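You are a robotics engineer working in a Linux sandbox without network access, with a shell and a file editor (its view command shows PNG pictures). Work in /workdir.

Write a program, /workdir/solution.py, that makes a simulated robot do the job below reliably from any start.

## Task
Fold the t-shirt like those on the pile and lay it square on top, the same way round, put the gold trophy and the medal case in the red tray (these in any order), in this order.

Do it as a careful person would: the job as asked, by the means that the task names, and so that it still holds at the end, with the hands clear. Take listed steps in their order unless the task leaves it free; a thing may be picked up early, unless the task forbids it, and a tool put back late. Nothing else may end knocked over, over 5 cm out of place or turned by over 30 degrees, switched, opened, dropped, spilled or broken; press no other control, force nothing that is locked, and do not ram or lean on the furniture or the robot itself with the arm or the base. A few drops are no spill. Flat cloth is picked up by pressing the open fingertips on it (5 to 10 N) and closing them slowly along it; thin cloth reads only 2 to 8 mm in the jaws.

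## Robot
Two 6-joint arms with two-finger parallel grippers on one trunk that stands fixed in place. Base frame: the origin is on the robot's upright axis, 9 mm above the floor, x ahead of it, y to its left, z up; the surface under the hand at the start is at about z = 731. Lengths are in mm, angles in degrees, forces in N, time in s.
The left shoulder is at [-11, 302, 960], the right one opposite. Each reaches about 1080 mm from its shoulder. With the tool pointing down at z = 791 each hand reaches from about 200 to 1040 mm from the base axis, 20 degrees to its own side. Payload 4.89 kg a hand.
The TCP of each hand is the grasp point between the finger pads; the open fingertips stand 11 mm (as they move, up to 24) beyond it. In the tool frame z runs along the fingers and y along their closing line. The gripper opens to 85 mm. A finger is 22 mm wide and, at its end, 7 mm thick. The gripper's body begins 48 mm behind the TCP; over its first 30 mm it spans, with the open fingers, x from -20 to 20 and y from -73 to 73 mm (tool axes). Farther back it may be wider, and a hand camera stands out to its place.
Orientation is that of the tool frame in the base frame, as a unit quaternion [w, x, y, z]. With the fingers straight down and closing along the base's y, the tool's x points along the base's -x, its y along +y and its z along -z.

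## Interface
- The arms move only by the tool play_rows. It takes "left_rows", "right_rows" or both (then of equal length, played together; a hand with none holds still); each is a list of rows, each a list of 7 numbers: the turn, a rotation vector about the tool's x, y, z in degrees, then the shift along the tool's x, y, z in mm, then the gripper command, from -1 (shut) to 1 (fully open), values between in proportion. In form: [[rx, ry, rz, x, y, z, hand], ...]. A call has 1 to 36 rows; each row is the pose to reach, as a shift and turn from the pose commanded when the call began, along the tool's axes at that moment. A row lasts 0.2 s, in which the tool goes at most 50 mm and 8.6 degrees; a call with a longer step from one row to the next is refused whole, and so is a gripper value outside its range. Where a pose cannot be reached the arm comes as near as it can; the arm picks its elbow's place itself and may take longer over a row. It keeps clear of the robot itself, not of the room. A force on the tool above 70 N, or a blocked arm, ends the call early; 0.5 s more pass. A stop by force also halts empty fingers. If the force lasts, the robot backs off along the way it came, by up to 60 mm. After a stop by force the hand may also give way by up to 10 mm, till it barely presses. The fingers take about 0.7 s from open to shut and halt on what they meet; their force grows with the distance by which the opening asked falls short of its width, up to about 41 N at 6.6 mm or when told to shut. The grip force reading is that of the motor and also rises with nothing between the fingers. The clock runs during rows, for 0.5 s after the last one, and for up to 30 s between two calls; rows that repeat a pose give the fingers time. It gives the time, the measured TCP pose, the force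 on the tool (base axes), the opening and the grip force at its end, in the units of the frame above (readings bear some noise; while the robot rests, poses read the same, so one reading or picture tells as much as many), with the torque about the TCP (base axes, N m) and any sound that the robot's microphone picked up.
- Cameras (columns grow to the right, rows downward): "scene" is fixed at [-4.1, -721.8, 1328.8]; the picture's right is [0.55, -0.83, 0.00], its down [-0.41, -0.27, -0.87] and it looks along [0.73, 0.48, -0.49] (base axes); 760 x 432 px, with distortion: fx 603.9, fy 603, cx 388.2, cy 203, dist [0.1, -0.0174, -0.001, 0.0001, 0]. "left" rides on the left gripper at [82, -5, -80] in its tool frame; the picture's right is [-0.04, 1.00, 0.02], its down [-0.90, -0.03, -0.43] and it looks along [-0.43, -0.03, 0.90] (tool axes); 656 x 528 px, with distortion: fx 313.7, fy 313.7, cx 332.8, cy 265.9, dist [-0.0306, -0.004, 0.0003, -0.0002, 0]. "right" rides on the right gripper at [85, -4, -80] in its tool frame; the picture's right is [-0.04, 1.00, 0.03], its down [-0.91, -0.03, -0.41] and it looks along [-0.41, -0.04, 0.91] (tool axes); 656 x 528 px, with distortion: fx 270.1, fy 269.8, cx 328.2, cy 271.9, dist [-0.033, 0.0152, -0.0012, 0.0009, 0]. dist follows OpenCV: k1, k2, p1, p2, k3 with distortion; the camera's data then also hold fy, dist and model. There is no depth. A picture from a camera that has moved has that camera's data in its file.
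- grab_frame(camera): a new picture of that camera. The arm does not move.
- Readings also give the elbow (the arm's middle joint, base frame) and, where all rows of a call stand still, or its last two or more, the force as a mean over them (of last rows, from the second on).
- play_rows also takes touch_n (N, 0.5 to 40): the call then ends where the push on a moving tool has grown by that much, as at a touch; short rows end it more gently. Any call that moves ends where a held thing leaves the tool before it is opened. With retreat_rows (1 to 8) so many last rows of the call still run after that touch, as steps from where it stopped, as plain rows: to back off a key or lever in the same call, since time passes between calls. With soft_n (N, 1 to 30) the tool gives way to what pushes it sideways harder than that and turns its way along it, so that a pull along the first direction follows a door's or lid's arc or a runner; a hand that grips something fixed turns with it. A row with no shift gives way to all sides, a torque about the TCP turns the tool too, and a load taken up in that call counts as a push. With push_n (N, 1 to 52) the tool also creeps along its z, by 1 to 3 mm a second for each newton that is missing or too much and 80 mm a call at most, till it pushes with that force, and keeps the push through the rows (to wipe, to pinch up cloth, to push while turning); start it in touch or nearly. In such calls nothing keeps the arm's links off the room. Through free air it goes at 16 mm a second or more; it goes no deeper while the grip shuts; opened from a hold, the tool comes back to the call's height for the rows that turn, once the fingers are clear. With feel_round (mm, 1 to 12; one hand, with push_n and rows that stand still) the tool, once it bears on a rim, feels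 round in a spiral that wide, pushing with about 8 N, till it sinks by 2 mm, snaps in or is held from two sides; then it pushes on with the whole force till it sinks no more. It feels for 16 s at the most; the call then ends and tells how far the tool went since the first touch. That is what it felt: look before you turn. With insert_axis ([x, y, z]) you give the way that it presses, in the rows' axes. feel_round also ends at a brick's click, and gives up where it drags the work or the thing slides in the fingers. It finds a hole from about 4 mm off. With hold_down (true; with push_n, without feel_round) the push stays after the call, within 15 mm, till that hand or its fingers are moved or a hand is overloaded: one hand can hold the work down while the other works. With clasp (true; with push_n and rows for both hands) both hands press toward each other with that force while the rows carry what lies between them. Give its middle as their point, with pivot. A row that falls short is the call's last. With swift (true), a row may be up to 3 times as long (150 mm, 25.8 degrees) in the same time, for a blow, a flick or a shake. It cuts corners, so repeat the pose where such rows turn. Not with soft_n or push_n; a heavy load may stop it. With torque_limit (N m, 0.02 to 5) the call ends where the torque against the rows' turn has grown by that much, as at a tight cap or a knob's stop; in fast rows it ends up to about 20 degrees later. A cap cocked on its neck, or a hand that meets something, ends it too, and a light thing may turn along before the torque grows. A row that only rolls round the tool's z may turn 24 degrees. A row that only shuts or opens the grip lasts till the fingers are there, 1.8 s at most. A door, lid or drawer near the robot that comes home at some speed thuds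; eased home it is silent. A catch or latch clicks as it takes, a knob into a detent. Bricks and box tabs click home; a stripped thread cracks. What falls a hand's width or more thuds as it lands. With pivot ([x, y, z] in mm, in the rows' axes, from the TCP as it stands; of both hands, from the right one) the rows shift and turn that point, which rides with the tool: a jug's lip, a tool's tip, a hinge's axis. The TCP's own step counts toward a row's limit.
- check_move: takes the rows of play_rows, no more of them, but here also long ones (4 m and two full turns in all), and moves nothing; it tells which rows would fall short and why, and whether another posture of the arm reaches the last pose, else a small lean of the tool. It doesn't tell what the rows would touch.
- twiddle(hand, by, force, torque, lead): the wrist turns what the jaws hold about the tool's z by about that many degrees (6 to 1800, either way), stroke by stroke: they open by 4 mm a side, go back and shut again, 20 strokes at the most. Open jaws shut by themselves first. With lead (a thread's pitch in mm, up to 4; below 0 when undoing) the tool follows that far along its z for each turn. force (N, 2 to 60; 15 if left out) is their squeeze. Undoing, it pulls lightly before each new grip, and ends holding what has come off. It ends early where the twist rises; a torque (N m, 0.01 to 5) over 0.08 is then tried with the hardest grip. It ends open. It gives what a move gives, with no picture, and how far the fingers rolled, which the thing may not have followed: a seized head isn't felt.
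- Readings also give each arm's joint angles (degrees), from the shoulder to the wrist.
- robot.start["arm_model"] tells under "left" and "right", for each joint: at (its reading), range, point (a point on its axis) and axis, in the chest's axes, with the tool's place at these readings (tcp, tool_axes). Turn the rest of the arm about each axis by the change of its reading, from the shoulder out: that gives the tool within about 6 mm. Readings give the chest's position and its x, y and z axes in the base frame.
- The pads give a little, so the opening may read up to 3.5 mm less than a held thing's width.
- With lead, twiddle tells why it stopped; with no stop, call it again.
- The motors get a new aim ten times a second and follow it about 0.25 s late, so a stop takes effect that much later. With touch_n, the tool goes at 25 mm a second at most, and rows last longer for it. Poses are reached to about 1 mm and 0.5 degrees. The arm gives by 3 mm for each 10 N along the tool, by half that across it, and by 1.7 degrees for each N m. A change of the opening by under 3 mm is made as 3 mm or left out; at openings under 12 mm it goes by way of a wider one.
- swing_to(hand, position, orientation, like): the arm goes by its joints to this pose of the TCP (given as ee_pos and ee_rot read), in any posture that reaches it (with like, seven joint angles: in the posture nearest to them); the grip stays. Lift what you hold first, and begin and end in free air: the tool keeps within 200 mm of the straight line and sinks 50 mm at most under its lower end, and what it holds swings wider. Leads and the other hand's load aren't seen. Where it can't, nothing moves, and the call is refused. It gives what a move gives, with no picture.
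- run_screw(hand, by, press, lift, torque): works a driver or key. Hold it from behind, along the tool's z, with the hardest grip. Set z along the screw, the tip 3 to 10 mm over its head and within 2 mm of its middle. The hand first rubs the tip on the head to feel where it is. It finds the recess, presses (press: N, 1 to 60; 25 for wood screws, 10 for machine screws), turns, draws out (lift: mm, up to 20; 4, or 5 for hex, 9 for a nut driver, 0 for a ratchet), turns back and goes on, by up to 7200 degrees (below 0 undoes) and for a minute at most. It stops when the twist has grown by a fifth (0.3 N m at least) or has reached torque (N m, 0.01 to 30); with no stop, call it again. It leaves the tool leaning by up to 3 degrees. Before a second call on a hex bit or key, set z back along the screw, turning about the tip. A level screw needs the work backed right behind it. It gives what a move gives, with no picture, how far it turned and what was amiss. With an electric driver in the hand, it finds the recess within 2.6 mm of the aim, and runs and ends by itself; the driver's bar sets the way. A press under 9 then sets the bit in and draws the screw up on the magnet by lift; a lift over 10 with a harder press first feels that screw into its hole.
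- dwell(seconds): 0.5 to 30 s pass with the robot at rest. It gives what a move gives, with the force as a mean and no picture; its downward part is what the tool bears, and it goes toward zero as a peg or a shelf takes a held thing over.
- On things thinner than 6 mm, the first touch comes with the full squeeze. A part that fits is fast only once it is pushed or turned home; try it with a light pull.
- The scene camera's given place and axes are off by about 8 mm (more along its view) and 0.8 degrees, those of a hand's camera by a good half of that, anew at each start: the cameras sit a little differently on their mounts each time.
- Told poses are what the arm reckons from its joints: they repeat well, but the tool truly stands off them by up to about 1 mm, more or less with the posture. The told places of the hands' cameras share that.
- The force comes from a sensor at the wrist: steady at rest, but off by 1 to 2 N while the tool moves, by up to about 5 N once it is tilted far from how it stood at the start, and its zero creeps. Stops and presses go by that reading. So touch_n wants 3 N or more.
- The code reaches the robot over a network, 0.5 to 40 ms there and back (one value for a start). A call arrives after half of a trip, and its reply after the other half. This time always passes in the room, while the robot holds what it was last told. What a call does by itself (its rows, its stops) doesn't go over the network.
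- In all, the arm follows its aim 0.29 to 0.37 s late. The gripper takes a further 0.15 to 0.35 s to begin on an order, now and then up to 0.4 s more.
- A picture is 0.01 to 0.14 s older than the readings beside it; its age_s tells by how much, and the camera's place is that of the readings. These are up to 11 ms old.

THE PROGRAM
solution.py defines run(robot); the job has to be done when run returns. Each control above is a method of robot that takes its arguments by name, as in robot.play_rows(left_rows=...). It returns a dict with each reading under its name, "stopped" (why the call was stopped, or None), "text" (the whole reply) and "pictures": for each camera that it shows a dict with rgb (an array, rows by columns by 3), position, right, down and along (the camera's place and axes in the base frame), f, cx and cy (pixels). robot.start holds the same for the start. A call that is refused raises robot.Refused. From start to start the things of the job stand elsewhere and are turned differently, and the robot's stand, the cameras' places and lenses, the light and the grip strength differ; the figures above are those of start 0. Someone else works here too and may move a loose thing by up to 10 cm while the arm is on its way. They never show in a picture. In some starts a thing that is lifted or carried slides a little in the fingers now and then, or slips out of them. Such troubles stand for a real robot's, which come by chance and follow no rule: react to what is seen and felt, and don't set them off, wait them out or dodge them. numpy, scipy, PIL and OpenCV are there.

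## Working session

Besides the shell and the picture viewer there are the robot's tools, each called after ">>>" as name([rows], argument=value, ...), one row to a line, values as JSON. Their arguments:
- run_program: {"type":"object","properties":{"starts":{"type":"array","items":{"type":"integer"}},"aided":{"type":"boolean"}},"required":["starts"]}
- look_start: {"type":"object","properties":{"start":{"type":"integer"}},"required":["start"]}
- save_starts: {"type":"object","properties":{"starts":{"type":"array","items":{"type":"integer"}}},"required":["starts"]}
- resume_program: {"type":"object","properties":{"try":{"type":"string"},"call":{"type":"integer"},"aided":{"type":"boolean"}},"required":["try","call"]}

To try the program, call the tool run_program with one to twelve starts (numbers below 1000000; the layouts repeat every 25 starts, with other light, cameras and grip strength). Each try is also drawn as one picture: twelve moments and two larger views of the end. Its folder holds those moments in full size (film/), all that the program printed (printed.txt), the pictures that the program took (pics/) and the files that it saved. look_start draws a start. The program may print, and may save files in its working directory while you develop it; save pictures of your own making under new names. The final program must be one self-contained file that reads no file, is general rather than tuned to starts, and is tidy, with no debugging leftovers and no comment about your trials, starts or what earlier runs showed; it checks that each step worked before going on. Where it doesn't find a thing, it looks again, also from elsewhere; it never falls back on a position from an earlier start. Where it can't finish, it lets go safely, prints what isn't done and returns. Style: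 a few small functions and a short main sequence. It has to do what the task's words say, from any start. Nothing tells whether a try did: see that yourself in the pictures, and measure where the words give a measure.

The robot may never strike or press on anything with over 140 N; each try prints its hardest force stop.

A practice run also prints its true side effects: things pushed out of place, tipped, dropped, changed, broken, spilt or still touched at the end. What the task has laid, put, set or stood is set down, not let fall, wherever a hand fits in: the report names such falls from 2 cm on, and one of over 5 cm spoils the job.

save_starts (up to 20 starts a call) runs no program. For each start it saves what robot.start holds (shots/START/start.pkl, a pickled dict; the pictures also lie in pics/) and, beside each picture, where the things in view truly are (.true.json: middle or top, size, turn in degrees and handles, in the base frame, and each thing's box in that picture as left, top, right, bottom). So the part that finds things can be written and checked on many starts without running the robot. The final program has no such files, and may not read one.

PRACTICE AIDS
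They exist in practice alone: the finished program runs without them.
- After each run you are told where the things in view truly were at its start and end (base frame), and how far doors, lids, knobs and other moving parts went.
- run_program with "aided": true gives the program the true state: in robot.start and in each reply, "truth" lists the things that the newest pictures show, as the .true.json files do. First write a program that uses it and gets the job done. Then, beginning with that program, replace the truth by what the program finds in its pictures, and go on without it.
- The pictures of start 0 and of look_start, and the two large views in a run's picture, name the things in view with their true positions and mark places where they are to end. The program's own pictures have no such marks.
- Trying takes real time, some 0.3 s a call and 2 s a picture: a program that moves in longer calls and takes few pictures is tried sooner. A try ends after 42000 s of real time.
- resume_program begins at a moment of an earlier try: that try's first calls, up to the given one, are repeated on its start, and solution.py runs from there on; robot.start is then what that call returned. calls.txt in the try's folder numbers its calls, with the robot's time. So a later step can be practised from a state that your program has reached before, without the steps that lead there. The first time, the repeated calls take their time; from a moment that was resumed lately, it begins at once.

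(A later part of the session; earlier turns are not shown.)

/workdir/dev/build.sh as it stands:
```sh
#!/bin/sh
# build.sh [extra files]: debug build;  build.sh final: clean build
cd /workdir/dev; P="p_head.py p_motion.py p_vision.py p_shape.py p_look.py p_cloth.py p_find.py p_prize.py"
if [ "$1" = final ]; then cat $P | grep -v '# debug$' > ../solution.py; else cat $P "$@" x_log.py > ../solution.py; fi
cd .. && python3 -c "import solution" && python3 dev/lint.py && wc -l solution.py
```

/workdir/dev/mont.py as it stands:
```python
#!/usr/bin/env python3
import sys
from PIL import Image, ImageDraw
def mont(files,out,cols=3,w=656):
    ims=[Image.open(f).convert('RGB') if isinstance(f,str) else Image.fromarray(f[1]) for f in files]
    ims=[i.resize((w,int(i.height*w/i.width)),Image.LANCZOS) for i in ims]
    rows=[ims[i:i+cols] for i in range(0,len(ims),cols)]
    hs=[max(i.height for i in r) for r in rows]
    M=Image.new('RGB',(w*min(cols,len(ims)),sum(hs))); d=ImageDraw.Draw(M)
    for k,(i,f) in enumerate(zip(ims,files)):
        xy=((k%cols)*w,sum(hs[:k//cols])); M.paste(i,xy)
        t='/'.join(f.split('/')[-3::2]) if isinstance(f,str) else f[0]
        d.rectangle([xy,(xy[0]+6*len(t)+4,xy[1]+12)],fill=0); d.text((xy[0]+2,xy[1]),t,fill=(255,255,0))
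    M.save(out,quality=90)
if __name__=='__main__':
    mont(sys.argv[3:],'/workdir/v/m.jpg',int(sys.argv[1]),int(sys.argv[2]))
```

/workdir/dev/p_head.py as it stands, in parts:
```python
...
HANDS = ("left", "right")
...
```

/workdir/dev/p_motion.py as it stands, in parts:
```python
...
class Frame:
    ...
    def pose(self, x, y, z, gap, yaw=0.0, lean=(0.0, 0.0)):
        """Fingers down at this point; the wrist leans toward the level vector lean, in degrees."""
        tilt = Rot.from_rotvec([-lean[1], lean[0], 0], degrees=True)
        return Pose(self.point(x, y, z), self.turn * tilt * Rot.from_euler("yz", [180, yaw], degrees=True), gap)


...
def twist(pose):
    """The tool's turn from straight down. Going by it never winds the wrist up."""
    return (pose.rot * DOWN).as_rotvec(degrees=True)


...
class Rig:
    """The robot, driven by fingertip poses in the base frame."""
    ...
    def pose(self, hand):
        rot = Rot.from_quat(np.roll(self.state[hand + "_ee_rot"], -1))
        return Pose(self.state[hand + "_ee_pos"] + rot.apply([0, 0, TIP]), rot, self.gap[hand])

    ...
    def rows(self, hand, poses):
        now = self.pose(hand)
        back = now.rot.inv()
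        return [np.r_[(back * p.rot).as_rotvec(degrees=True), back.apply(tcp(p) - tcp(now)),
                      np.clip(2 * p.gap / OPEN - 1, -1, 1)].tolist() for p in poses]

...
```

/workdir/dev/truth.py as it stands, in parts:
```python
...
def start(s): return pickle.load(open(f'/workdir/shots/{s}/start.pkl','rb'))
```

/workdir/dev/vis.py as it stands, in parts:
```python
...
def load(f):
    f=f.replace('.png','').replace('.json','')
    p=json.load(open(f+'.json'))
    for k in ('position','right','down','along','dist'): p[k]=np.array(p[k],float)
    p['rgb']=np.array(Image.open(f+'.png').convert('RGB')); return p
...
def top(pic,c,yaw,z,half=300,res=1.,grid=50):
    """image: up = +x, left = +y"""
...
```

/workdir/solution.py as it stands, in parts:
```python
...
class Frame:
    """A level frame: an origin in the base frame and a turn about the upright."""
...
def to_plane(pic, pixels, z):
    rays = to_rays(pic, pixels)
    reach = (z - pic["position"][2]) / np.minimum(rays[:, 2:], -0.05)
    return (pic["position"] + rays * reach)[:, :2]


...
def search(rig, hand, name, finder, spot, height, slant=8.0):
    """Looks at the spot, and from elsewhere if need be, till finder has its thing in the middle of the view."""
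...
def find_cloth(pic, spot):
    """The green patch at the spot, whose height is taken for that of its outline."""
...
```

>>> run_program(starts=[75,79,80,82,83,86,87,89,90,91,94,118])

```text
start 75: the program ran to its end; ended at 218 s after 109 calls; force stops 0; side effects: none; picture: runs/030_start75/film.png
truly, at the start (base frame, mm): green t-shirt middle [655.0, 11.0, 739.0], its own corners (two of the hem, then the upper outer ends) [[404.0, -124.0, 739.0], [448.0, 206.0, 739.0], [802.0, 235.0, 739.0], [740.0, -252.0, 739.0]], the middle of its top edge [853.0, -13.0, 739.0], 100% lying open; gold trophy middle [611.0, -381.0, 772.0], turned 62.0 degrees; prize tray top [625.0, -500.0, 741.0], turned -98.0 degrees; medal case middle [711.0, -344.0, 748.0], turned -15.0 degrees; cream folding board middle [649.0, 8.0, 734.0], turned -98.0 degrees; folded green t-shirt middle [414.0, -407.0, 768.0], turned -102.0 degrees; folded green t-shirt middle [424.0, -408.0, 747.0], turned -105.0 degrees; white shirt board middle [420.0, -403.0, 734.0], turned -104.0 degrees; red tray middle [625.0, -500.0, 749.0], turned -98.0 degrees; small prize board middle [631.0, -435.0, 734.0], turned -102.0 degrees; orange duster middle [784.0, -584.0, 753.0], its own corners [[803.0, -570.0, 738.0], [849.0, -669.0, 739.0], [844.0, -568.0, 786.0], [688.0, -469.0, 764.0]], 35% lying open; blue dish middle [812.0, -594.0, 745.0], turned -97.0 degrees
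truly, at the end (base frame, mm): green t-shirt middle [403.0, -401.0, 791.0], its own corners (two of the hem, then the upper outer ends) [[514.0, -386.0, 789.0], [492.0, -463.0, 792.0], [389.0, -397.0, 783.0], [392.0, -364.0, 787.0]], the middle of its top edge [509.0, -426.0, 781.0], 27% lying open; gold trophy middle [621.0, -531.0, 776.0], turned -7.0 degrees; prize tray top [625.0, -500.0, 741.0], turned -98.0 degrees; medal case middle [631.0, -468.0, 752.0], turned -8.0 degrees; folded green t-shirt middle [414.0, -407.0, 768.0], turned -102.0 degrees; folded green t-shirt middle [424.0, -408.0, 747.0], turned -105.0 degrees; white shirt board middle [420.0, -403.0, 734.0], turned -104.0 degrees; small prize board middle [631.0, -435.0, 734.0], turned -102.0 degrees; red tray middle [625.0, -500.0, 749.0], turned -98.0 degrees; orange duster middle [784.0, -584.0, 753.0], its own corners [[803.0, -570.0, 738.0], [849.0, -669.0, 739.0], [844.0, -568.0, 786.0], [688.0, -469.0, 764.0]], 35% lying open

start 79: the program ran to its end; ended at 210 s after 103 calls; force stops 0; side effects: none; picture: runs/030_start79/film.png
truly, at the start (base frame, mm): green t-shirt middle [672.0, 29.0, 748.0], its own corners (two of the hem, then the upper outer ends) [[424.0, -100.0, 747.0], [467.0, 227.0, 747.0], [823.0, 262.0, 748.0], [748.0, -237.0, 748.0]], the middle of its top edge [873.0, 0.0, 747.0], 100% lying open; gold trophy middle [666.0, -317.0, 777.0], turned -107.0 degrees; prize tray top [654.0, -482.0, 749.0], turned 77.0 degrees; medal case middle [741.0, -326.0, 756.0], turned 26.0 degrees; cream folding board middle [667.0, 31.0, 743.0], turned -98.0 degrees; red tray middle [654.0, -482.0, 757.0], turned 77.0 degrees; folded green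 t-shirt middle [446.0, -382.0, 776.0], turned -96.0 degrees; folded green t-shirt middle [459.0, -377.0, 755.0], turned -98.0 degrees; small prize board middle [672.0, -431.0, 742.0], turned -108.0 degrees; white shirt board middle [451.0, -378.0, 742.0], turned -97.0 degrees; orange duster middle [794.0, -583.0, 763.0], its own corners [[813.0, -570.0, 746.0], [853.0, -659.0, 750.0], [851.0, -558.0, 784.0], [728.0, -455.0, 765.0]], 32% lying open
truly, at the end (base frame, mm): green t-shirt middle [442.0, -381.0, 801.0], its own corners (two of the hem, then the upper outer ends) [[562.0, -361.0, 804.0], [554.0, -427.0, 804.0], [441.0, -403.0, 791.0], [404.0, -324.0, 796.0]], the middle of its top edge [540.0, -396.0, 792.0], 27% lying open; gold trophy middle [649.0, -514.0, 781.0], turned 166.0 degrees; prize tray top [654.0, -482.0, 749.0], turned 77.0 degrees; medal case middle [662.0, -450.0, 760.0], turned -13.0 degrees; folded green t-shirt middle [446.0, -382.0, 776.0], turned -96.0 degrees; folded green t-shirt middle [459.0, -377.0, 755.0], turned -98.0 degrees; white shirt board middle [451.0, -378.0, 742.0], turned -97.0 degrees; red tray middle [654.0, -482.0, 757.0], turned 77.0 degrees; small prize board middle [672.0, -431.0, 742.0], turned -108.0 degrees; orange duster middle [794.0, -583.0, 763.0], its own corners [[813.0, -570.0, 746.0], [853.0, -659.0, 750.0], [851.0, -558.0, 784.0], [728.0, -455.0, 765.0]], 32% lying open

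start 80: the program ran to its end; ended at 119 s after 59 calls; force stops 0; side effects: none; picture: runs/030_start80/film.png
truly, at the start (base frame, mm): green t-shirt middle [544.0, 273.0, 754.0], its own corners (two of the hem, then the upper outer ends) [[381.0, 38.0, 754.0], [270.0, 352.0, 754.0], [568.0, 549.0, 755.0], [737.0, 73.0, 755.0]], the middle of its top edge [735.0, 340.0, 754.0], 100% lying open; gold trophy middle [747.0, -104.0, 786.0], turned -146.0 degrees; prize tray top [793.0, -229.0, 756.0], turned 105.0 degrees; medal case middle [792.0, -43.0, 762.0], turned -10.0 degrees; folded green t-shirt middle [535.0, -164.0, 783.0], turned -80.0 degrees; folded green t-shirt middle [545.0, -163.0, 762.0], turned -83.0 degrees; white shirt board middle [540.0, -158.0, 749.0], turned -82.0 degrees; cream folding board middle [538.0, 270.0, 749.0], turned -71.0 degrees; red tray middle [793.0, -229.0, 763.0], turned 105.0 degrees; small prize board middle [776.0, -162.0, 749.0], turned -75.0 degrees
truly, at the end (base frame, mm): green t-shirt middle [530.0, 300.0, 757.0], its own corners (two of the hem, then the upper outer ends) [[329.0, 172.0, 770.0], [276.0, 352.0, 755.0], [571.0, 545.0, 754.0], [663.0, 277.0, 773.0]], the middle of its top edge [731.0, 332.0, 754.0], 78% lying open; gold trophy middle [747.0, -104.0, 786.0], turned -146.0 degrees; prize tray top [793.0, -229.0, 756.0], turned 105.0 degrees; medal case middle [792.0, -43.0, 762.0], turned -10.0 degrees; cream folding board middle [538.0, 270.0, 749.0], turned -71.0 degrees; folded green t-shirt middle [535.0, -164.0, 783.0], turned -80.0 degrees; folded green t-shirt middle [545.0, -163.0, 762.0], turned -83.0 degrees; white shirt board middle [540.0, -158.0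, 749.0], turned -82.0 degrees; red tray middle [793.0, -229.0, 763.0], turned 105.0 degrees; small prize board middle [776.0, -162.0, 749.0], turned -75.0 degrees
Stopped, as the hands can't get at the t-shirt.
Not done: the t-shirt doesn't lie folded on the pile.
Not done: the gold trophy isn't in the tray.
Not done: the medal case isn't in the tray.

start 82: the program ran to its end; ended at 214 s after 105 calls; force stops 0; side effects: none; picture: runs/030_start82/film.png
truly, at the start (base frame, mm): green t-shirt middle [557.0, 41.0, 757.0], its own corners (two of the hem, then the upper outer ends) [[311.0, -81.0, 759.0], [353.0, 240.0, 757.0], [709.0, 273.0, 757.0], [632.0, -226.0, 757.0]], the middle of its top edge [757.0, 10.0, 756.0], 100% lying open; gold trophy middle [572.0, -356.0, 790.0], turned -141.0 degrees; prize tray top [565.0, -469.0, 759.0], turned 77.0 degrees; medal case middle [608.0, -265.0, 766.0], turned -102.0 degrees; cream folding board middle [551.0, 42.0, 752.0], turned -99.0 degrees; folded green t-shirt middle [371.0, -382.0, 785.0], turned -101.0 degrees; folded green t-shirt middle [381.0, -383.0, 764.0], turned -104.0 degrees; red tray middle [565.0, -469.0, 766.0], turned 77.0 degrees; white shirt board middle [377.0, -379.0, 751.0], turned -102.0 degrees; small prize board middle [580.0, -404.0, 752.0], turned -103.0 degrees; orange duster middle [735.0, -533.0, 773.0], its own corners [[751.0, -520.0, 756.0], [796.0, -605.0, 759.0], [794.0, -515.0, 807.0], [669.0, -408.0, 797.0]], 30% lying open
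truly, at the end (base frame, mm): green t-shirt middle [363.0, -381.0, 810.0], its own corners (two of the hem, then the upper outer ends) [[474.0, -362.0, 807.0], [461.0, -425.0, 812.0], [348.0, -404.0, 804.0], [355.0, -352.0, 802.0]], the middle of its top edge [471.0, -398.0, 805.0], 27% lying open; gold trophy middle [560.0, -501.0, 794.0], turned 168.0 degrees; prize tray top [565.0, -469.0, 759.0], turned 77.0 degrees; medal case middle [574.0, -434.0, 769.0], turned 167.0 degrees; red tray middle [565.0, -469.0, 766.0], turned 77.0 degrees; small prize board middle [580.0, -404.0, 752.0], turned -103.0 degrees; folded green t-shirt middle [371.0, -382.0, 785.0], turned -101.0 degrees; folded green t-shirt middle [381.0, -383.0, 764.0], turned -104.0 degrees; white shirt board middle [377.0, -379.0, 751.0], turned -102.0 degrees; orange duster middle [735.0, -533.0, 773.0], its own corners [[751.0, -520.0, 756.0], [796.0, -605.0, 759.0], [794.0, -515.0, 807.0], [669.0, -408.0, 797.0]], 30% lying open; blue dish middle [760.0, -546.0, 765.0], turned -100.0 degrees

start 83: the program ran to its end; ended at 159 s after 70 calls; force stops 0; side effects: none; picture: runs/030_start83/film.png
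truly, at the start (base frame, mm): green t-shirt middle [638.0, 227.0, 747.0], its own corners (two of the hem, then the upper outer ends) [[443.0, 18.0, 747.0], [378.0, 345.0, 747.0], [701.0, 496.0, 748.0], [799.0, 1.0, 748.0]], the middle of its top edge [836.0, 266.0, 747.0], 100% lying open; gold trophy middle [805.0, -98.0, 782.0], turned 142.0 degrees; prize tray top [837.0, -281.0, 749.0], turned 99.0 degrees; medal case middle [850.0, -82.0, 756.0], turned -160.0 degrees; folded green t-shirt middle [586.0, -217.0, 776.0], turned -83.0 degrees; folded green t-shirt middle [595.0, -215.0, 755.0], turned -86.0 degrees; white shirt board middle [590.0, -212.0, 742.0], turned -85.0 degrees; cream folding board middle [632.0, 225.0, 742.0], turned -79.0 degrees; red tray middle [837.0, -281.0, 756.0], turned 99.0 degrees; small prize board middle [817.0, -205.0, 742.0], turned -81.0 degrees
truly, at the end (base frame, mm): green t-shirt middle [597.0, -224.0, 801.0], its own corners (two of the hem, then the upper outer ends) [[694.0, -176.0, 797.0], [704.0, -238.0, 801.0], [600.0, -220.0, 791.0], [577.0, -217.0, 795.0]], the middle of its top edge [705.0, -198.0, 791.0], 27% lying open; gold trophy middle [805.0, -98.0, 782.0], turned 142.0 degrees; prize tray top [837.0, -281.0, 749.0], turned 99.0 degrees; medal case middle [850.0, -82.0, 756.0], turned -160.0 degrees; folded green t-shirt middle [586.0, -217.0, 776.0], turned -83.0 degrees; folded green t-shirt middle [595.0, -215.0, 755.0], turned -86.0 degrees; white shirt board middle [590.0, -212.0, 742.0], turned -85.0 degrees; cream folding board middle [632.0, 225.0, 742.0], turned -79.0 degrees; red tray middle [837.0, -281.0, 756.0], turned 99.0 degrees
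Stopped, as the t-shirt doesn't lie square on the pile.
Not done: the t-shirt doesn't lie folded on the pile.
Not done: the gold trophy isn't in the tray.
Not done: the medal case isn't in the tray.

start 86: the program ran to its end; ended at 214 s after 105 calls; force stops 0; side effects: none; picture: runs/030_start86/film.png
truly, at the start (base frame, mm): green t-shirt middle [575.0, 269.0, 744.0], its own corners (two of the hem, then the upper outer ends) [[405.0, 40.0, 743.0], [304.0, 357.0, 744.0], [608.0, 544.0, 744.0], [761.0, 64.0, 744.0]], the middle of its top edge [768.0, 331.0, 743.0], 100% lying open; gold trophy middle [727.0, -119.0, 778.0], turned 150.0 degrees; prize tray top [741.0, -234.0, 745.0], turned 94.0 degrees; medal case middle [756.0, -44.0, 752.0], turned 178.0 degrees; cream folding board middle [569.0, 267.0, 739.0], turned -72.0 degrees; folded green t-shirt middle [516.0, -212.0, 772.0], turned -75.0 degrees; folded green t-shirt middle [525.0, -206.0, 751.0], turned -77.0 degrees; red tray middle [741.0, -234.0, 752.0], turned 94.0 degrees; white shirt board middle [520.0, -206.0, 738.0], turned -76.0 degrees; small prize board middle [736.0, -161.0, 738.0], turned -86.0 degrees
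truly, at the end (base frame, mm): green t-shirt middle [512.0, -213.0, 797.0], its own corners (two of the hem, then the upper outer ends) [[610.0, -151.0, 796.0], [626.0, -211.0, 797.0], [507.0, -235.0, 787.0], [481.0, -206.0, 788.0]], the middle of its top edge [609.0, -177.0, 793.0], 26% lying open; gold trophy middle [743.0, -267.0, 782.0], turned -177.0 degrees; prize tray top [741.0, -234.0, 745.0], turned 94.0 degrees; medal case middle [739.0, -200.0, 756.0], turned -176.0 degrees; folded green t-shirt middle [516.0, -212.0, 772.0], turned -75.0 degrees; cream folding board middle [569.0, 267.0, 739.0], turned -72.0 degrees; folded green t-shirt middle [525.0, -206.0, 751.0], turned -77.0 degrees; white shirt board middle [520.0, -206.0, 738.0], turned -76.0 degrees; red tray middle [741.0, -234.0, 752.0], turned 94.0 degrees; small prize board middle [736.0, -161.0, 738.0], turned -86.0 degrees

start 87: the program ran to its end; ended at 217 s after 107 calls; force stops 0; side effects: none; picture: runs/030_start87/film.png
truly, at the start (base frame, mm): green t-shirt middle [645.0, 217.0, 747.0], its own corners (two of the hem, then the upper outer ends) [[422.0, 39.0, 747.0], [404.0, 371.0, 747.0], [746.0, 475.0, 748.0], [773.0, -29.0, 748.0]], the middle of its top edge [847.0, 228.0, 747.0], 100% lying open; gold trophy middle [700.0, -132.0, 777.0], turned 64.0 degrees; prize tray top [759.0, -309.0, 749.0], turned 93.0 degrees; medal case middle [777.0, -135.0, 755.0], turned 1.0 degrees; folded green t-shirt middle [528.0, -230.0, 776.0], turned -87.0 degrees; folded green t-shirt middle [538.0, -227.0, 755.0], turned -90.0 degrees; white shirt board middle [533.0, -225.0, 742.0], turned -88.0 degrees; cream folding board middle [638.0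, 217.0, 742.0], turned -87.0 degrees; red tray middle [759.0, -309.0, 757.0], turned 93.0 degrees; small prize board middle [755.0, -244.0, 742.0], turned -87.0 degrees; orange duster middle [928.0, -362.0, 764.0], its own corners [[941.0, -345.0, 746.0], [1004.0, -417.0, 750.0], [982.0, -334.0, 799.0], [834.0, -256.0, 786.0]], 30% lying open
truly, at the end (base frame, mm): green t-shirt middle [514.0, -231.0, 799.0], its own corners (two of the hem, then the upper outer ends) [[610.0, -181.0, 794.0], [623.0, -262.0, 793.0], [487.0, -255.0, 791.0], [485.0, -173.0, 796.0]], the middle of its top edge [619.0, -229.0, 788.0], 26% lying open; gold trophy middle [762.0, -340.0, 782.0], turned 3.0 degrees; prize tray top [759.0, -309.0, 749.0], turned 93.0 degrees; medal case middle [757.0, -277.0, 759.0], turned 4.0 degrees; folded green t-shirt middle [528.0, -230.0, 776.0], turned -87.0 degrees; folded green t-shirt middle [538.0, -227.0, 755.0], turned -90.0 degrees; white shirt board middle [533.0, -225.0, 742.0], turned -88.0 degrees; cream folding board middle [638.0, 217.0, 742.0], turned -87.0 degrees; red tray middle [759.0, -309.0, 757.0], turned 93.0 degrees; small prize board middle [755.0, -244.0, 742.0], turned -87.0 degrees

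start 89: the program ran to its end; ended at 219 s after 105 calls; force stops 0; side effects: none; picture: runs/030_start89/film.png
truly, at the start (base frame, mm): green t-shirt middle [700.0, 257.0, 749.0], its own corners (two of the hem, then the upper outer ends) [[481.0, 74.0, 749.0], [457.0, 406.0, 749.0], [796.0, 517.0, 750.0], [833.0, 14.0, 750.0]], the middle of its top edge [902.0, 272.0, 749.0], 100% lying open; gold trophy middle [858.0, -137.0, 784.0], turned -2.0 degrees; prize tray top [855.0, -246.0, 752.0], turned 91.0 degrees; medal case middle [890.0, -62.0, 758.0], turned 85.0 degrees; cream folding board middle [694.0, 257.0, 744.0], turned -86.0 degrees; folded green t-shirt middle [624.0, -185.0, 779.0], turned -90.0 degrees; folded green t-shirt middle [634.0, -187.0, 758.0], turned -92.0 degrees; white shirt board middle [629.0, -181.0, 745.0], turned -91.0 degrees; red tray middle [855.0, -246.0, 758.0], turned 91.0 degrees; small prize board middle [853.0, -178.0, 745.0], turned -89.0 degrees; orange duster middle [1033.0, -242.0, 766.0], its own corners [[1045.0, -225.0, 749.0], [1116.0, -289.0, 752.0], [1079.0, -209.0, 805.0], [932.0, -141.0, 784.0]], 31% lying open; blue dish middle [1063.0, -245.0, 757.0], turned -81.0 degrees
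truly, at the end (base frame, mm): green t-shirt middle [608.0, -184.0, 803.0], its own corners (two of the hem, then the upper outer ends) [[708.0, -148.0, 807.0], [715.0, -212.0, 799.0], [583.0, -246.0, 799.0], [571.0, -190.0, 794.0]], the middle of its top edge [706.0, -189.0, 797.0], 24% lying open; gold trophy middle [855.0, -280.0, 787.0], turned 1.0 degrees; prize tray top [855.0, -246.0, 752.0], turned 91.0 degrees; medal case middle [854.0, -210.0, 762.0], turned 3.0 degrees; folded green t-shirt middle [624.0, -185.0, 779.0], turned -90.0 degrees; cream folding board middle [694.0, 257.0, 744.0], turned -86.0 degrees; folded green t-shirt middle [634.0, -187.0, 758.0], turned -92.0 degrees; white shirt board middle [629.0, -181.0, 745.0], turned -91.0 degrees

start 90: the program ran to its end; ended at 219 s after 107 calls; force stops 0; side effects: none; picture: runs/030_start90/film.png
truly, at the start (base frame, mm): green t-shirt middle [550.0, 220.0, 745.0], its own corners (two of the hem, then the upper outer ends) [[325.0, 46.0, 743.0], [313.0, 379.0, 743.0], [657.0, 477.0, 746.0], [674.0, -28.0, 746.0]], the middle of its top edge [753.0, 227.0, 745.0], 100% lying open; gold trophy middle [751.0, -161.0, 775.0], turned 136.0 degrees; prize tray top [726.0, -302.0, 746.0], turned 93.0 degrees; medal case middle [684.0, -129.0, 752.0], turned 134.0 degrees; folded green t-shirt middle [506.0, -277.0, 774.0], turned -82.0 degrees; folded green t-shirt middle [516.0, -273.0, 752.0], turned -85.0 degrees; white shirt board middle [511.0, -272.0, 740.0], turned -83.0 degrees; cream folding board middle [544.0, 220.0, 740.0], turned -88.0 degrees; red tray middle [726.0, -302.0, 753.0], turned 93.0 degrees; small prize board middle [725.0, -239.0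, 739.0], turned -85.0 degrees; orange duster middle [899.0, -283.0, 759.0], its own corners [[913.0, -269.0, 743.0], [983.0, -348.0, 745.0], [954.0, -251.0, 790.0], [783.0, -196.0, 756.0]], 36% lying open
truly, at the end (base frame, mm): green t-shirt middle [490.0, -281.0, 797.0], its own corners (two of the hem, then the upper outer ends) [[586.0, -227.0, 800.0], [602.0, -299.0, 791.0], [481.0, -341.0, 793.0], [420.0, -246.0, 797.0]], the middle of its top edge [593.0, -259.0, 791.0], 26% lying open; gold trophy middle [730.0, -334.0, 779.0], turned -175.0 degrees; prize tray top [726.0, -302.0, 746.0], turned 93.0 degrees; medal case middle [724.0, -266.0, 756.0], turned 3.0 degrees; folded green t-shirt middle [506.0, -277.0, 774.0], turned -82.0 degrees; folded green t-shirt middle [516.0, -273.0, 752.0], turned -85.0 degrees; white shirt board middle [511.0, -272.0, 740.0], turned -83.0 degrees; cream folding board middle [544.0, 220.0, 740.0], turned -88.0 degrees; red tray middle [726.0, -302.0, 753.0], turned 93.0 degrees; small prize board middle [725.0, -239.0, 739.0], turned -85.0 degrees

start 91: the program ran to its end; ended at 221 s after 111 calls; force stops 0; side effects: none; picture: runs/030_start91/film.png
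truly, at the start (base frame, mm): green t-shirt middle [589.0, 230.0, 746.0], its own corners (two of the hem, then the upper outer ends) [[399.0, 17.0, 745.0], [327.0, 342.0, 746.0], [647.0, 501.0, 746.0], [756.0, 8.0, 746.0]], the middle of its top edge [787.0, 273.0, 745.0], 100% lying open; gold trophy middle [799.0, -145.0, 776.0], turned 94.0 degrees; prize tray top [814.0, -254.0, 748.0], turned 105.0 degrees; medal case middle [850.0, -80.0, 755.0], turned -31.0 degrees; folded green t-shirt middle [595.0, -256.0, 776.0], turned -81.0 degrees; folded green t-shirt middle [605.0, -255.0, 754.0], turned -83.0 degrees; white shirt board middle [599.0, -251.0, 741.0], turned -82.0 degrees; red tray middle [814.0, -254.0, 756.0], turned 105.0 degrees; small prize board middle [814.0, -203.0, 741.0], turned -80.0 degrees; cream folding board middle [583.0, 228.0, 741.0], turned -78.0 degrees; orange duster middle [998.0, -277.0, 760.0], its own corners [[1009.0, -256.0, 745.0], [1090.0, -328.0, 746.0], [1041.0, -234.0, 792.0], [876.0, -204.0, 749.0]], 35% lying open
truly, at the end (base frame, mm): green t-shirt middle [586.0, -256.0, 799.0], its own corners (two of the hem, then the upper outer ends) [[684.0, -195.0, 794.0], [698.0, -285.0, 797.0], [580.0, -287.0, 791.0], [570.0, -231.0, 791.0]], the middle of its top edge [693.0, -240.0, 788.0], 28% lying open; gold trophy middle [824.0, -287.0, 780.0], turned 148.0 degrees; prize tray top [814.0, -254.0, 748.0], turned 105.0 degrees; medal case middle [805.0, -215.0, 759.0], turned -165.0 degrees; folded green t-shirt middle [595.0, -256.0, 776.0], turned -81.0 degrees; folded green t-shirt middle [605.0, -255.0, 754.0], turned -83.0 degrees; white shirt board middle [599.0, -251.0, 741.0], turned -82.0 degrees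; cream folding board middle [583.0, 228.0, 741.0], turned -78.0 degrees; red tray middle [814.0, -254.0, 756.0], turned 105.0 degrees

start 94: the program ran to its end; ended at 215 s after 107 calls; force stops 0; side effects: none; picture: runs/030_start94/film.png
truly, at the start (base frame, mm): green t-shirt middle [644.0, 47.0, 746.0], its own corners (two of the hem, then the upper outer ends) [[382.0, -66.0, 746.0], [453.0, 259.0, 746.0], [810.0, 269.0, 747.0], [702.0, -224.0, 747.0]], the middle of its top edge [842.0, 3.0, 746.0], 100% lying open; gold trophy middle [657.0, -321.0, 776.0], turned -114.0 degrees; prize tray top [631.0, -519.0, 748.0], turned -108.0 degrees; medal case middle [732.0, -390.0, 754.0], turned 84.0 degrees; cream folding board middle [638.0, 48.0, 741.0], turned -102.0 degrees; folded green t-shirt middle [425.0, -370.0, 775.0], turned -102.0 degrees; folded green t-shirt middle [435.0, -370.0, 754.0], turned -105.0 degrees; white shirt board middle [431.0, -367.0, 741.0], turned -104.0 degrees; red tray middle [631.0, -519.0, 755.0], turned -108.0 degrees; small prize board middle [661.0, -454.0, 741.0], turned -111.0 degrees
truly, at the end (base frame, mm): green t-shirt middle [413.0, -365.0, 799.0], its own corners (two of the hem, then the upper outer ends) [[530.0, -360.0, 801.0], [513.0, -420.0, 795.0], [401.0, -426.0, 794.0], [384.0, -362.0, 790.0]], the middle of its top edge [519.0, -386.0, 794.0], 26% lying open; gold trophy middle [621.0, -552.0, 780.0], turned 159.0 degrees; prize tray top [631.0, -519.0, 748.0], turned -108.0 degrees; medal case middle [641.0, -485.0, 758.0], turned -18.0 degrees; folded green t-shirt middle [425.0, -370.0, 775.0], turned -102.0 degrees; folded green t-shirt middle [435.0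, -370.0, 754.0], turned -105.0 degrees; white shirt board middle [431.0, -367.0, 741.0], turned -104.0 degrees; red tray middle [631.0, -519.0, 755.0], turned -108.0 degrees; small prize board middle [661.0, -454.0, 741.0], turned -111.0 degrees; orange duster middle [799.0, -556.0, 761.0], its own corners [[815.0, -545.0, 745.0], [855.0, -647.0, 745.0], [853.0, -538.0, 798.0], [717.0, -433.0, 757.0]], 35% lying open

start 118: the program ran to its end; ended at 228 s after 114 calls; force stops 0; side effects: none; picture: runs/030_start118/film.png
truly, at the start (base frame, mm): green t-shirt middle [545.0, 126.0, 757.0], its own corners (two of the hem, then the upper outer ends) [[319.0, -51.0, 756.0], [442.0, 159.0, 760.0], [636.0, 388.0, 756.0], [672.0, -115.0, 756.0]], the middle of its top edge [741.0, 143.0, 756.0], 97% lying open; gold trophy middle [663.0, -291.0, 786.0], turned 27.0 degrees; prize tray top [662.0, -408.0, 757.0], turned 90.0 degrees; medal case middle [623.0, -238.0, 764.0], turned 95.0 degrees; folded green t-shirt middle [429.0, -331.0, 785.0], turned -90.0 degrees; folded green t-shirt middle [439.0, -329.0, 764.0], turned -93.0 degrees; cream folding board middle [533.0, 128.0, 751.0], turned -86.0 degrees; white shirt board middle [434.0, -326.0, 751.0], turned -91.0 degrees; red tray middle [662.0, -408.0, 764.0], turned 90.0 degrees; small prize board middle [649.0, -344.0, 750.0], turned -87.0 degrees
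truly, at the end (base frame, mm): green t-shirt middle [413.0, -329.0, 807.0], its own corners (two of the hem, then the upper outer ends) [[521.0, -287.0, 809.0], [523.0, -370.0, 804.0], [391.0, -383.0, 804.0], [385.0, -246.0, 805.0]], the middle of its top edge [517.0, -328.0, 802.0], 28% lying open; gold trophy middle [663.0, -440.0, 789.0], turned 0.0 degrees; prize tray top [662.0, -408.0, 757.0], turned 90.0 degrees; medal case middle [663.0, -376.0, 768.0], turned 0.0 degrees; folded green t-shirt middle [429.0, -331.0, 785.0], turned -90.0 degrees; folded green t-shirt middle [439.0, -329.0, 764.0], turned -93.0 degrees; white shirt board middle [434.0, -326.0, 751.0], turned -91.0 degrees; red tray middle [662.0, -408.0, 764.0], turned 90.0 degrees; small prize board middle [649.0, -344.0, 750.0], turned -87.0 degrees; cream folding board middle [533.0, 128.0, 751.0], turned -86.0 degrees; orange duster middle [819.0, -415.0, 772.0], its own corners [[832.0, -401.0, 755.0], [896.0, -474.0, 758.0], [865.0, -378.0, 807.0], [722.0, -313.0, 776.0]], 31% lying open; blue dish middle [848.0, -422.0, 763.0], turned -89.0 degrees
```

```bash
cd /workdir/dev
cat > ends.py <<'E'
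#!/usr/bin/env python3
"""ends.py RUN: the picture of the pile after the lay-down, for runs of the final build (height from the pile's width)"""
import sys,re; sys.path.insert(0,'/workdir/dev'); sys.path.insert(0,'/workdir')
from vis import *
import solution as S
out=[]
for d in sorted(glob.glob(f'/workdir/runs/{sys.argv[1]}_*'),key=lambda d:int(re.search(r'start(\d+)',d)[1])):
    F=[f for f in sorted(glob.glob(d+'/pics/*.png')) if '/000_' not in f]
    k=max(i for i,f in enumerate(F) if 'left' in f)
    if len(F)<k+3: print(d,'no end'); continue
    n=lambda f:int(os.path.basename(f)[:3])
    j=k+1
    while n(F[j+1])-n(F[j])<5: j+=1
    p=load(F[j]); z=778
    for _ in range(2):
        c=S.to_plane(p,[[p['cx'],p['cy']-60]],z)[0]
        pile=S.find_cloth(p,S.Frame([*c,z],0)); z=p['position'][2]-(p['position'][2]-z)*np.mean([110,90]/pile.half)
    H=150;R=.5
    im=np.ascontiguousarray(top(load(F[j+1]),pile.frame.origin,pile.frame.yaw,z+24,H,R)); X=114.5
    for m,c in ((0,(255,255,0)),(15,(255,0,0))):
        cv2.rectangle(im,(int((H-94.5-m)/R),int((H-X-m)/R)),(int((H+94.5+m)/R),int((H+X+m)/R)),c,1)
    out.append((os.path.basename(d)+f' z{z:.0f}',im))
mont(out,'/workdir/v/m.jpg',4,380)
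E
python3 ends.py 030; ls ../runs/030_start80/pics | grep png | tr '\n' ' '; tail -n +18 ../runs/030_start80/calls.txt | tr '\n' ';'; echo;  ls ../runs/030_start83/pics | grep png | tr '\n' ' '; tail -n +48 ../runs/030_start83/calls.txt | tr '\n' ';'
```

```text
/workdir/runs/030_start80 no end
000_left.png 000_right.png 000_scene.png 002_left.png 004_left.png 007_left.png 009_left.png 012_left.png 014_right.png 017_right.png 025_right.png 027_left.png 038_left.png 041_left.png 052_left.png 054_left.png 065_left.png 067_left.png 18 28.0 s play_rows;19 32.4 s play_rows;20 32.5 s grab_frame;21 34.7 s play_rows;22 34.8 s grab_frame;23 38.6 s play_rows;24 41.0 s play_rows;25 43.3 s play_rows;26 45.2 s play_rows;27 47.7 s play_rows;28 52.6 s play_rows;29 56.6 s play_rows;30 56.7 s grab_frame;31 58.2 s play_rows;32 58.2 s grab_frame;33 64.0 s play_rows;34 66.1 s play_rows;35 67.0 s play_rows;36 68.8 s play_rows;37 71.3 s play_rows;38 73.2 s play_rows;39 78.0 s play_rows;40 78.1 s grab_frame;41 79.6 s play_rows;42 79.6 s grab_frame;43 85.4 s play_rows;44 87.3 s play_rows;45 88.2 s play_rows;46 90.0 s play_rows;47 92.5 s play_rows;48 94.0 s play_rows;49 99.3 s play_rows;50 99.3 s grab_frame;51 100.9 s play_rows;52 100.9 s grab_frame;53 106.2 s play_rows;54 107.8 s play_rows;55 109.9 s play_rows;56 111.1 s play_rows;57 112.4 s play_rows;58 117.5 s play_rows;59 118.8 s play_rows;
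000_left.png 000_right.png 000_scene.png 002_left.png 004_left.png 007_left.png 009_left.png 012_left.png 014_right.png 017_right.png 025_right.png 027_left.png 038_left.png 041_left.png 052_left.png 054_left.png 065_left.png 075_left.png 077_right.png 089_right.png 48 102.5 s play_rows;49 106.2 s play_rows;50 106.2 s grab_frame;51 108.5 s play_rows;52 111.3 s play_rows;53 113.2 s play_rows;54 118.7 s play_rows;55 120.1 s play_rows;56 125.0 s play_rows;57 125.0 s grab_frame;58 127.6 s play_rows;59 127.6 s grab_frame;60 132.2 s play_rows;61 134.6 s play_rows;62 137.0 s play_rows;63 138.9 s play_rows;64 141.3 s play_rows;65 149.2 s play_rows;66 152.1 s play_rows;67 155.8 s play_rows;68 155.8 s grab_frame;69 158.0 s play_rows;70 159.3 s play_rows;
```

View /workdir/v/m.jpg

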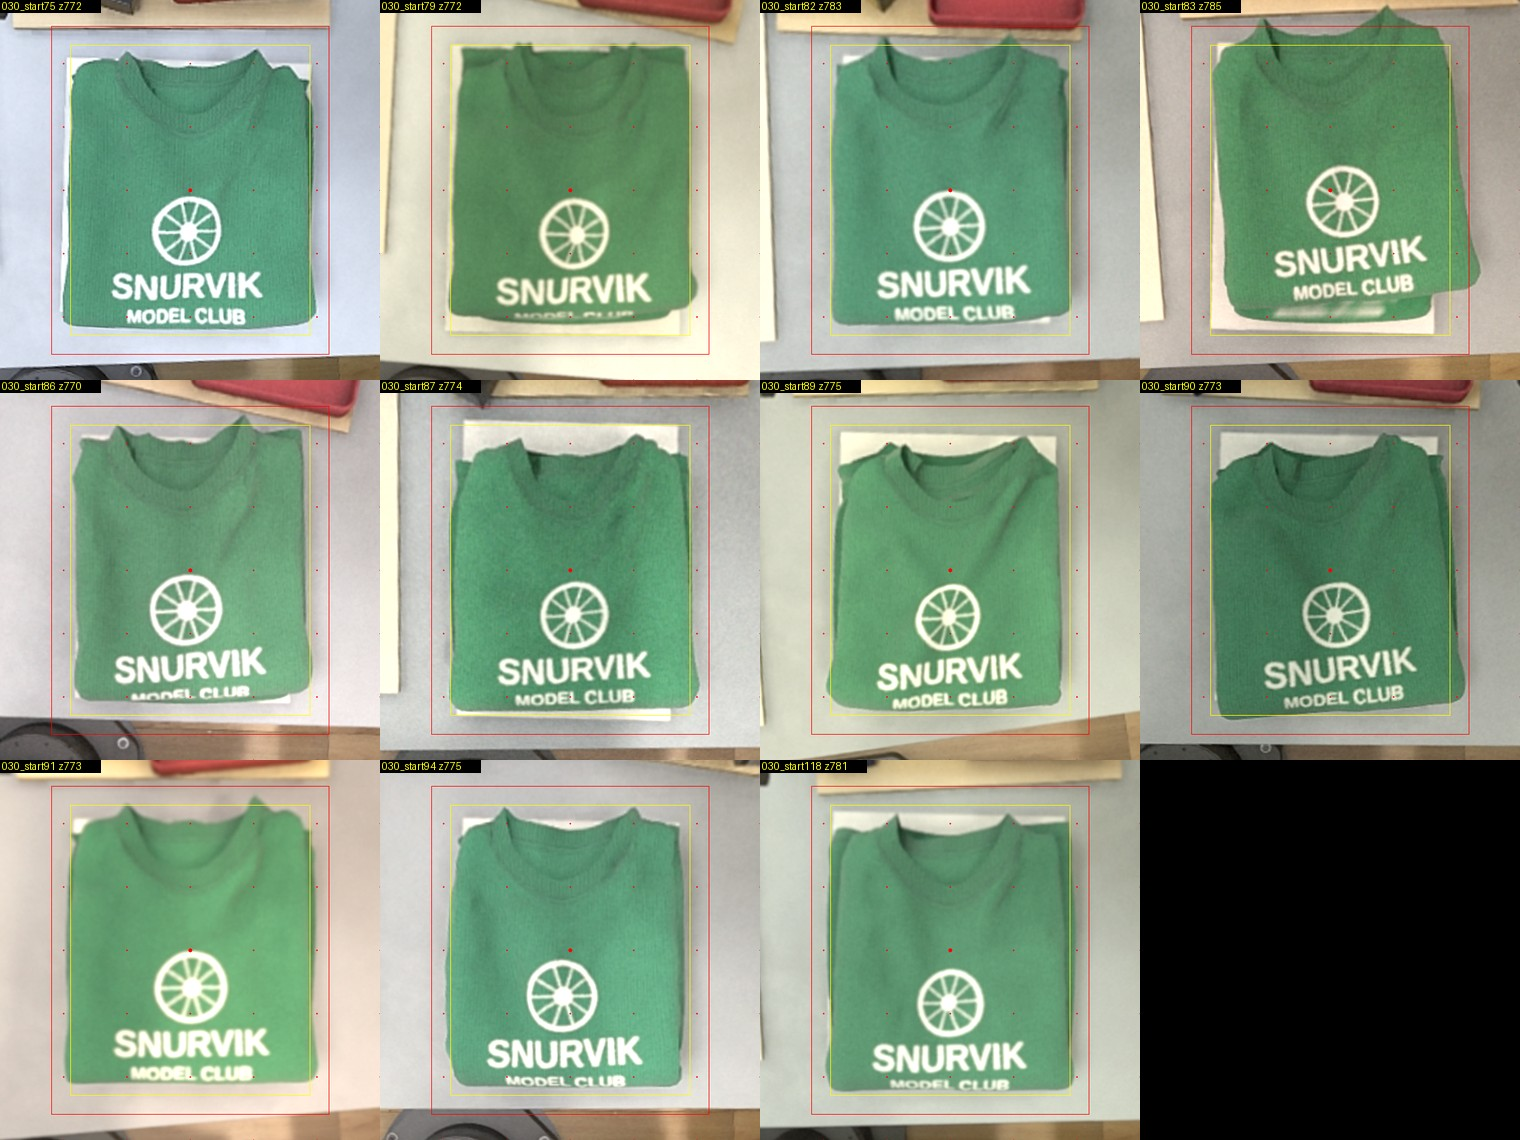

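View /workdir/runs/030_start80/film.png

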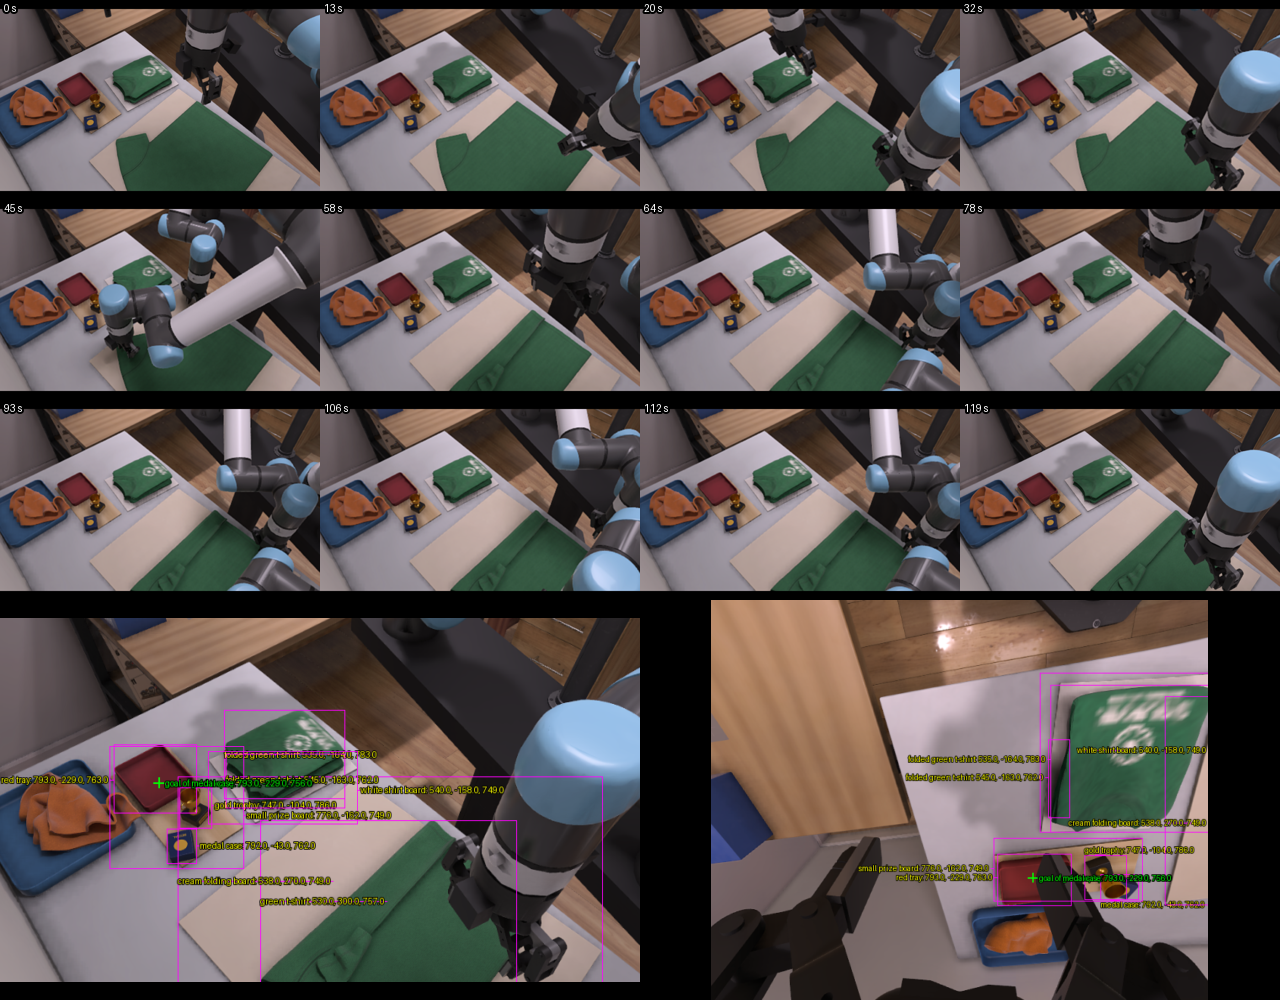

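```bash
cd /workdir/dev && cat > e13.py <<'E'

def run(robot):
    rig = Rig(robot); R = robot.r
    print(robot.start["arm_model"]); print(robot.start["text"])
    def poses(f, lr, ll, dz=-8):
        return {"left": f.pose(113, 201, dz, 42, -90 + 90, (ll, 0)), "right": f.pose(-203, 160, 0, 42, 0, (lr, 0))}
    for h in HANDS: print(h, rig.pose(h).tip, twist(rig.pose(h)))
    def check(ps):
        return R.check_move(**{h + "_rows": rig.rows(h, [ps[h]]) for h in ps})["text"]
    z = 753
    ps = poses(Frame([538, 270, z], 19), 0, 0)
    for h in HANDS: print(h, ps[h].tip, twist(ps[h]))
    print(check(ps))
    F = [(560, 270, 19), (538, 270, 19), (500, 270, 19), (460, 270, 19), (500, 200, 10), (460, 200, 10), (481, 164, 7), (460, 140, 0), (430, 140, 0), (430, 60, -5)]
    for lr in (-20, -10, 0, 10, 20):
        for ll in (-10, 0, 10, 20):
            out = []
            for x, y, yaw in F:
                t = check(poses(Frame([x, y, z], yaw), lr, ll))
                out.append('arm' if 'other arm' in t else 'x  ' if 'short' in t and 'row' in t and 'would' in t else 'ok ')
                if lr == 0 and ll == 0: print(x, y, yaw, t[:300])
            print('R', lr, 'L', ll, *out)
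E
./build.sh e13.py
```

```text
unused set()
long lines [815, 821, 835, 837, 838, 839]
843 solution.py
```

>>> resume_program(try="030_start80", call=33)

```text
start 80: the program ran to its end; ended at 68 s after 201 calls; force stops 0; side effects: none; picture: runs/031_start80/film.png
truly, at the start (base frame, mm): green t-shirt middle [544.0, 273.0, 754.0], its own corners (two of the hem, then the upper outer ends) [[381.0, 38.0, 754.0], [270.0, 352.0, 754.0], [568.0, 549.0, 755.0], [737.0, 73.0, 755.0]], the middle of its top edge [735.0, 340.0, 754.0], 100% lying open; gold trophy middle [747.0, -104.0, 786.0], turned -146.0 degrees; prize tray top [793.0, -229.0, 756.0], turned 105.0 degrees; medal case middle [792.0, -43.0, 762.0], turned -10.0 degrees; folded green t-shirt middle [535.0, -164.0, 783.0], turned -80.0 degrees; folded green t-shirt middle [545.0, -163.0, 762.0], turned -83.0 degrees; white shirt board middle [540.0, -158.0, 749.0], turned -82.0 degrees; cream folding board middle [538.0, 270.0, 749.0], turned -71.0 degrees; red tray middle [793.0, -229.0, 763.0], turned 105.0 degrees; small prize board middle [776.0, -162.0, 749.0], turned -75.0 degrees
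truly, at the end (base frame, mm): green t-shirt middle [534.0, 297.0, 757.0], its own corners (two of the hem, then the upper outer ends) [[337.0, 164.0, 771.0], [272.0, 349.0, 754.0], [572.0, 544.0, 755.0], [668.0, 276.0, 773.0]], the middle of its top edge [736.0, 332.0, 754.0], 78% lying open; gold trophy middle [747.0, -104.0, 786.0], turned -146.0 degrees; prize tray top [793.0, -229.0, 756.0], turned 105.0 degrees; medal case middle [792.0, -43.0, 762.0], turned -10.0 degrees; cream folding board middle [538.0, 270.0, 749.0], turned -71.0 degrees
```

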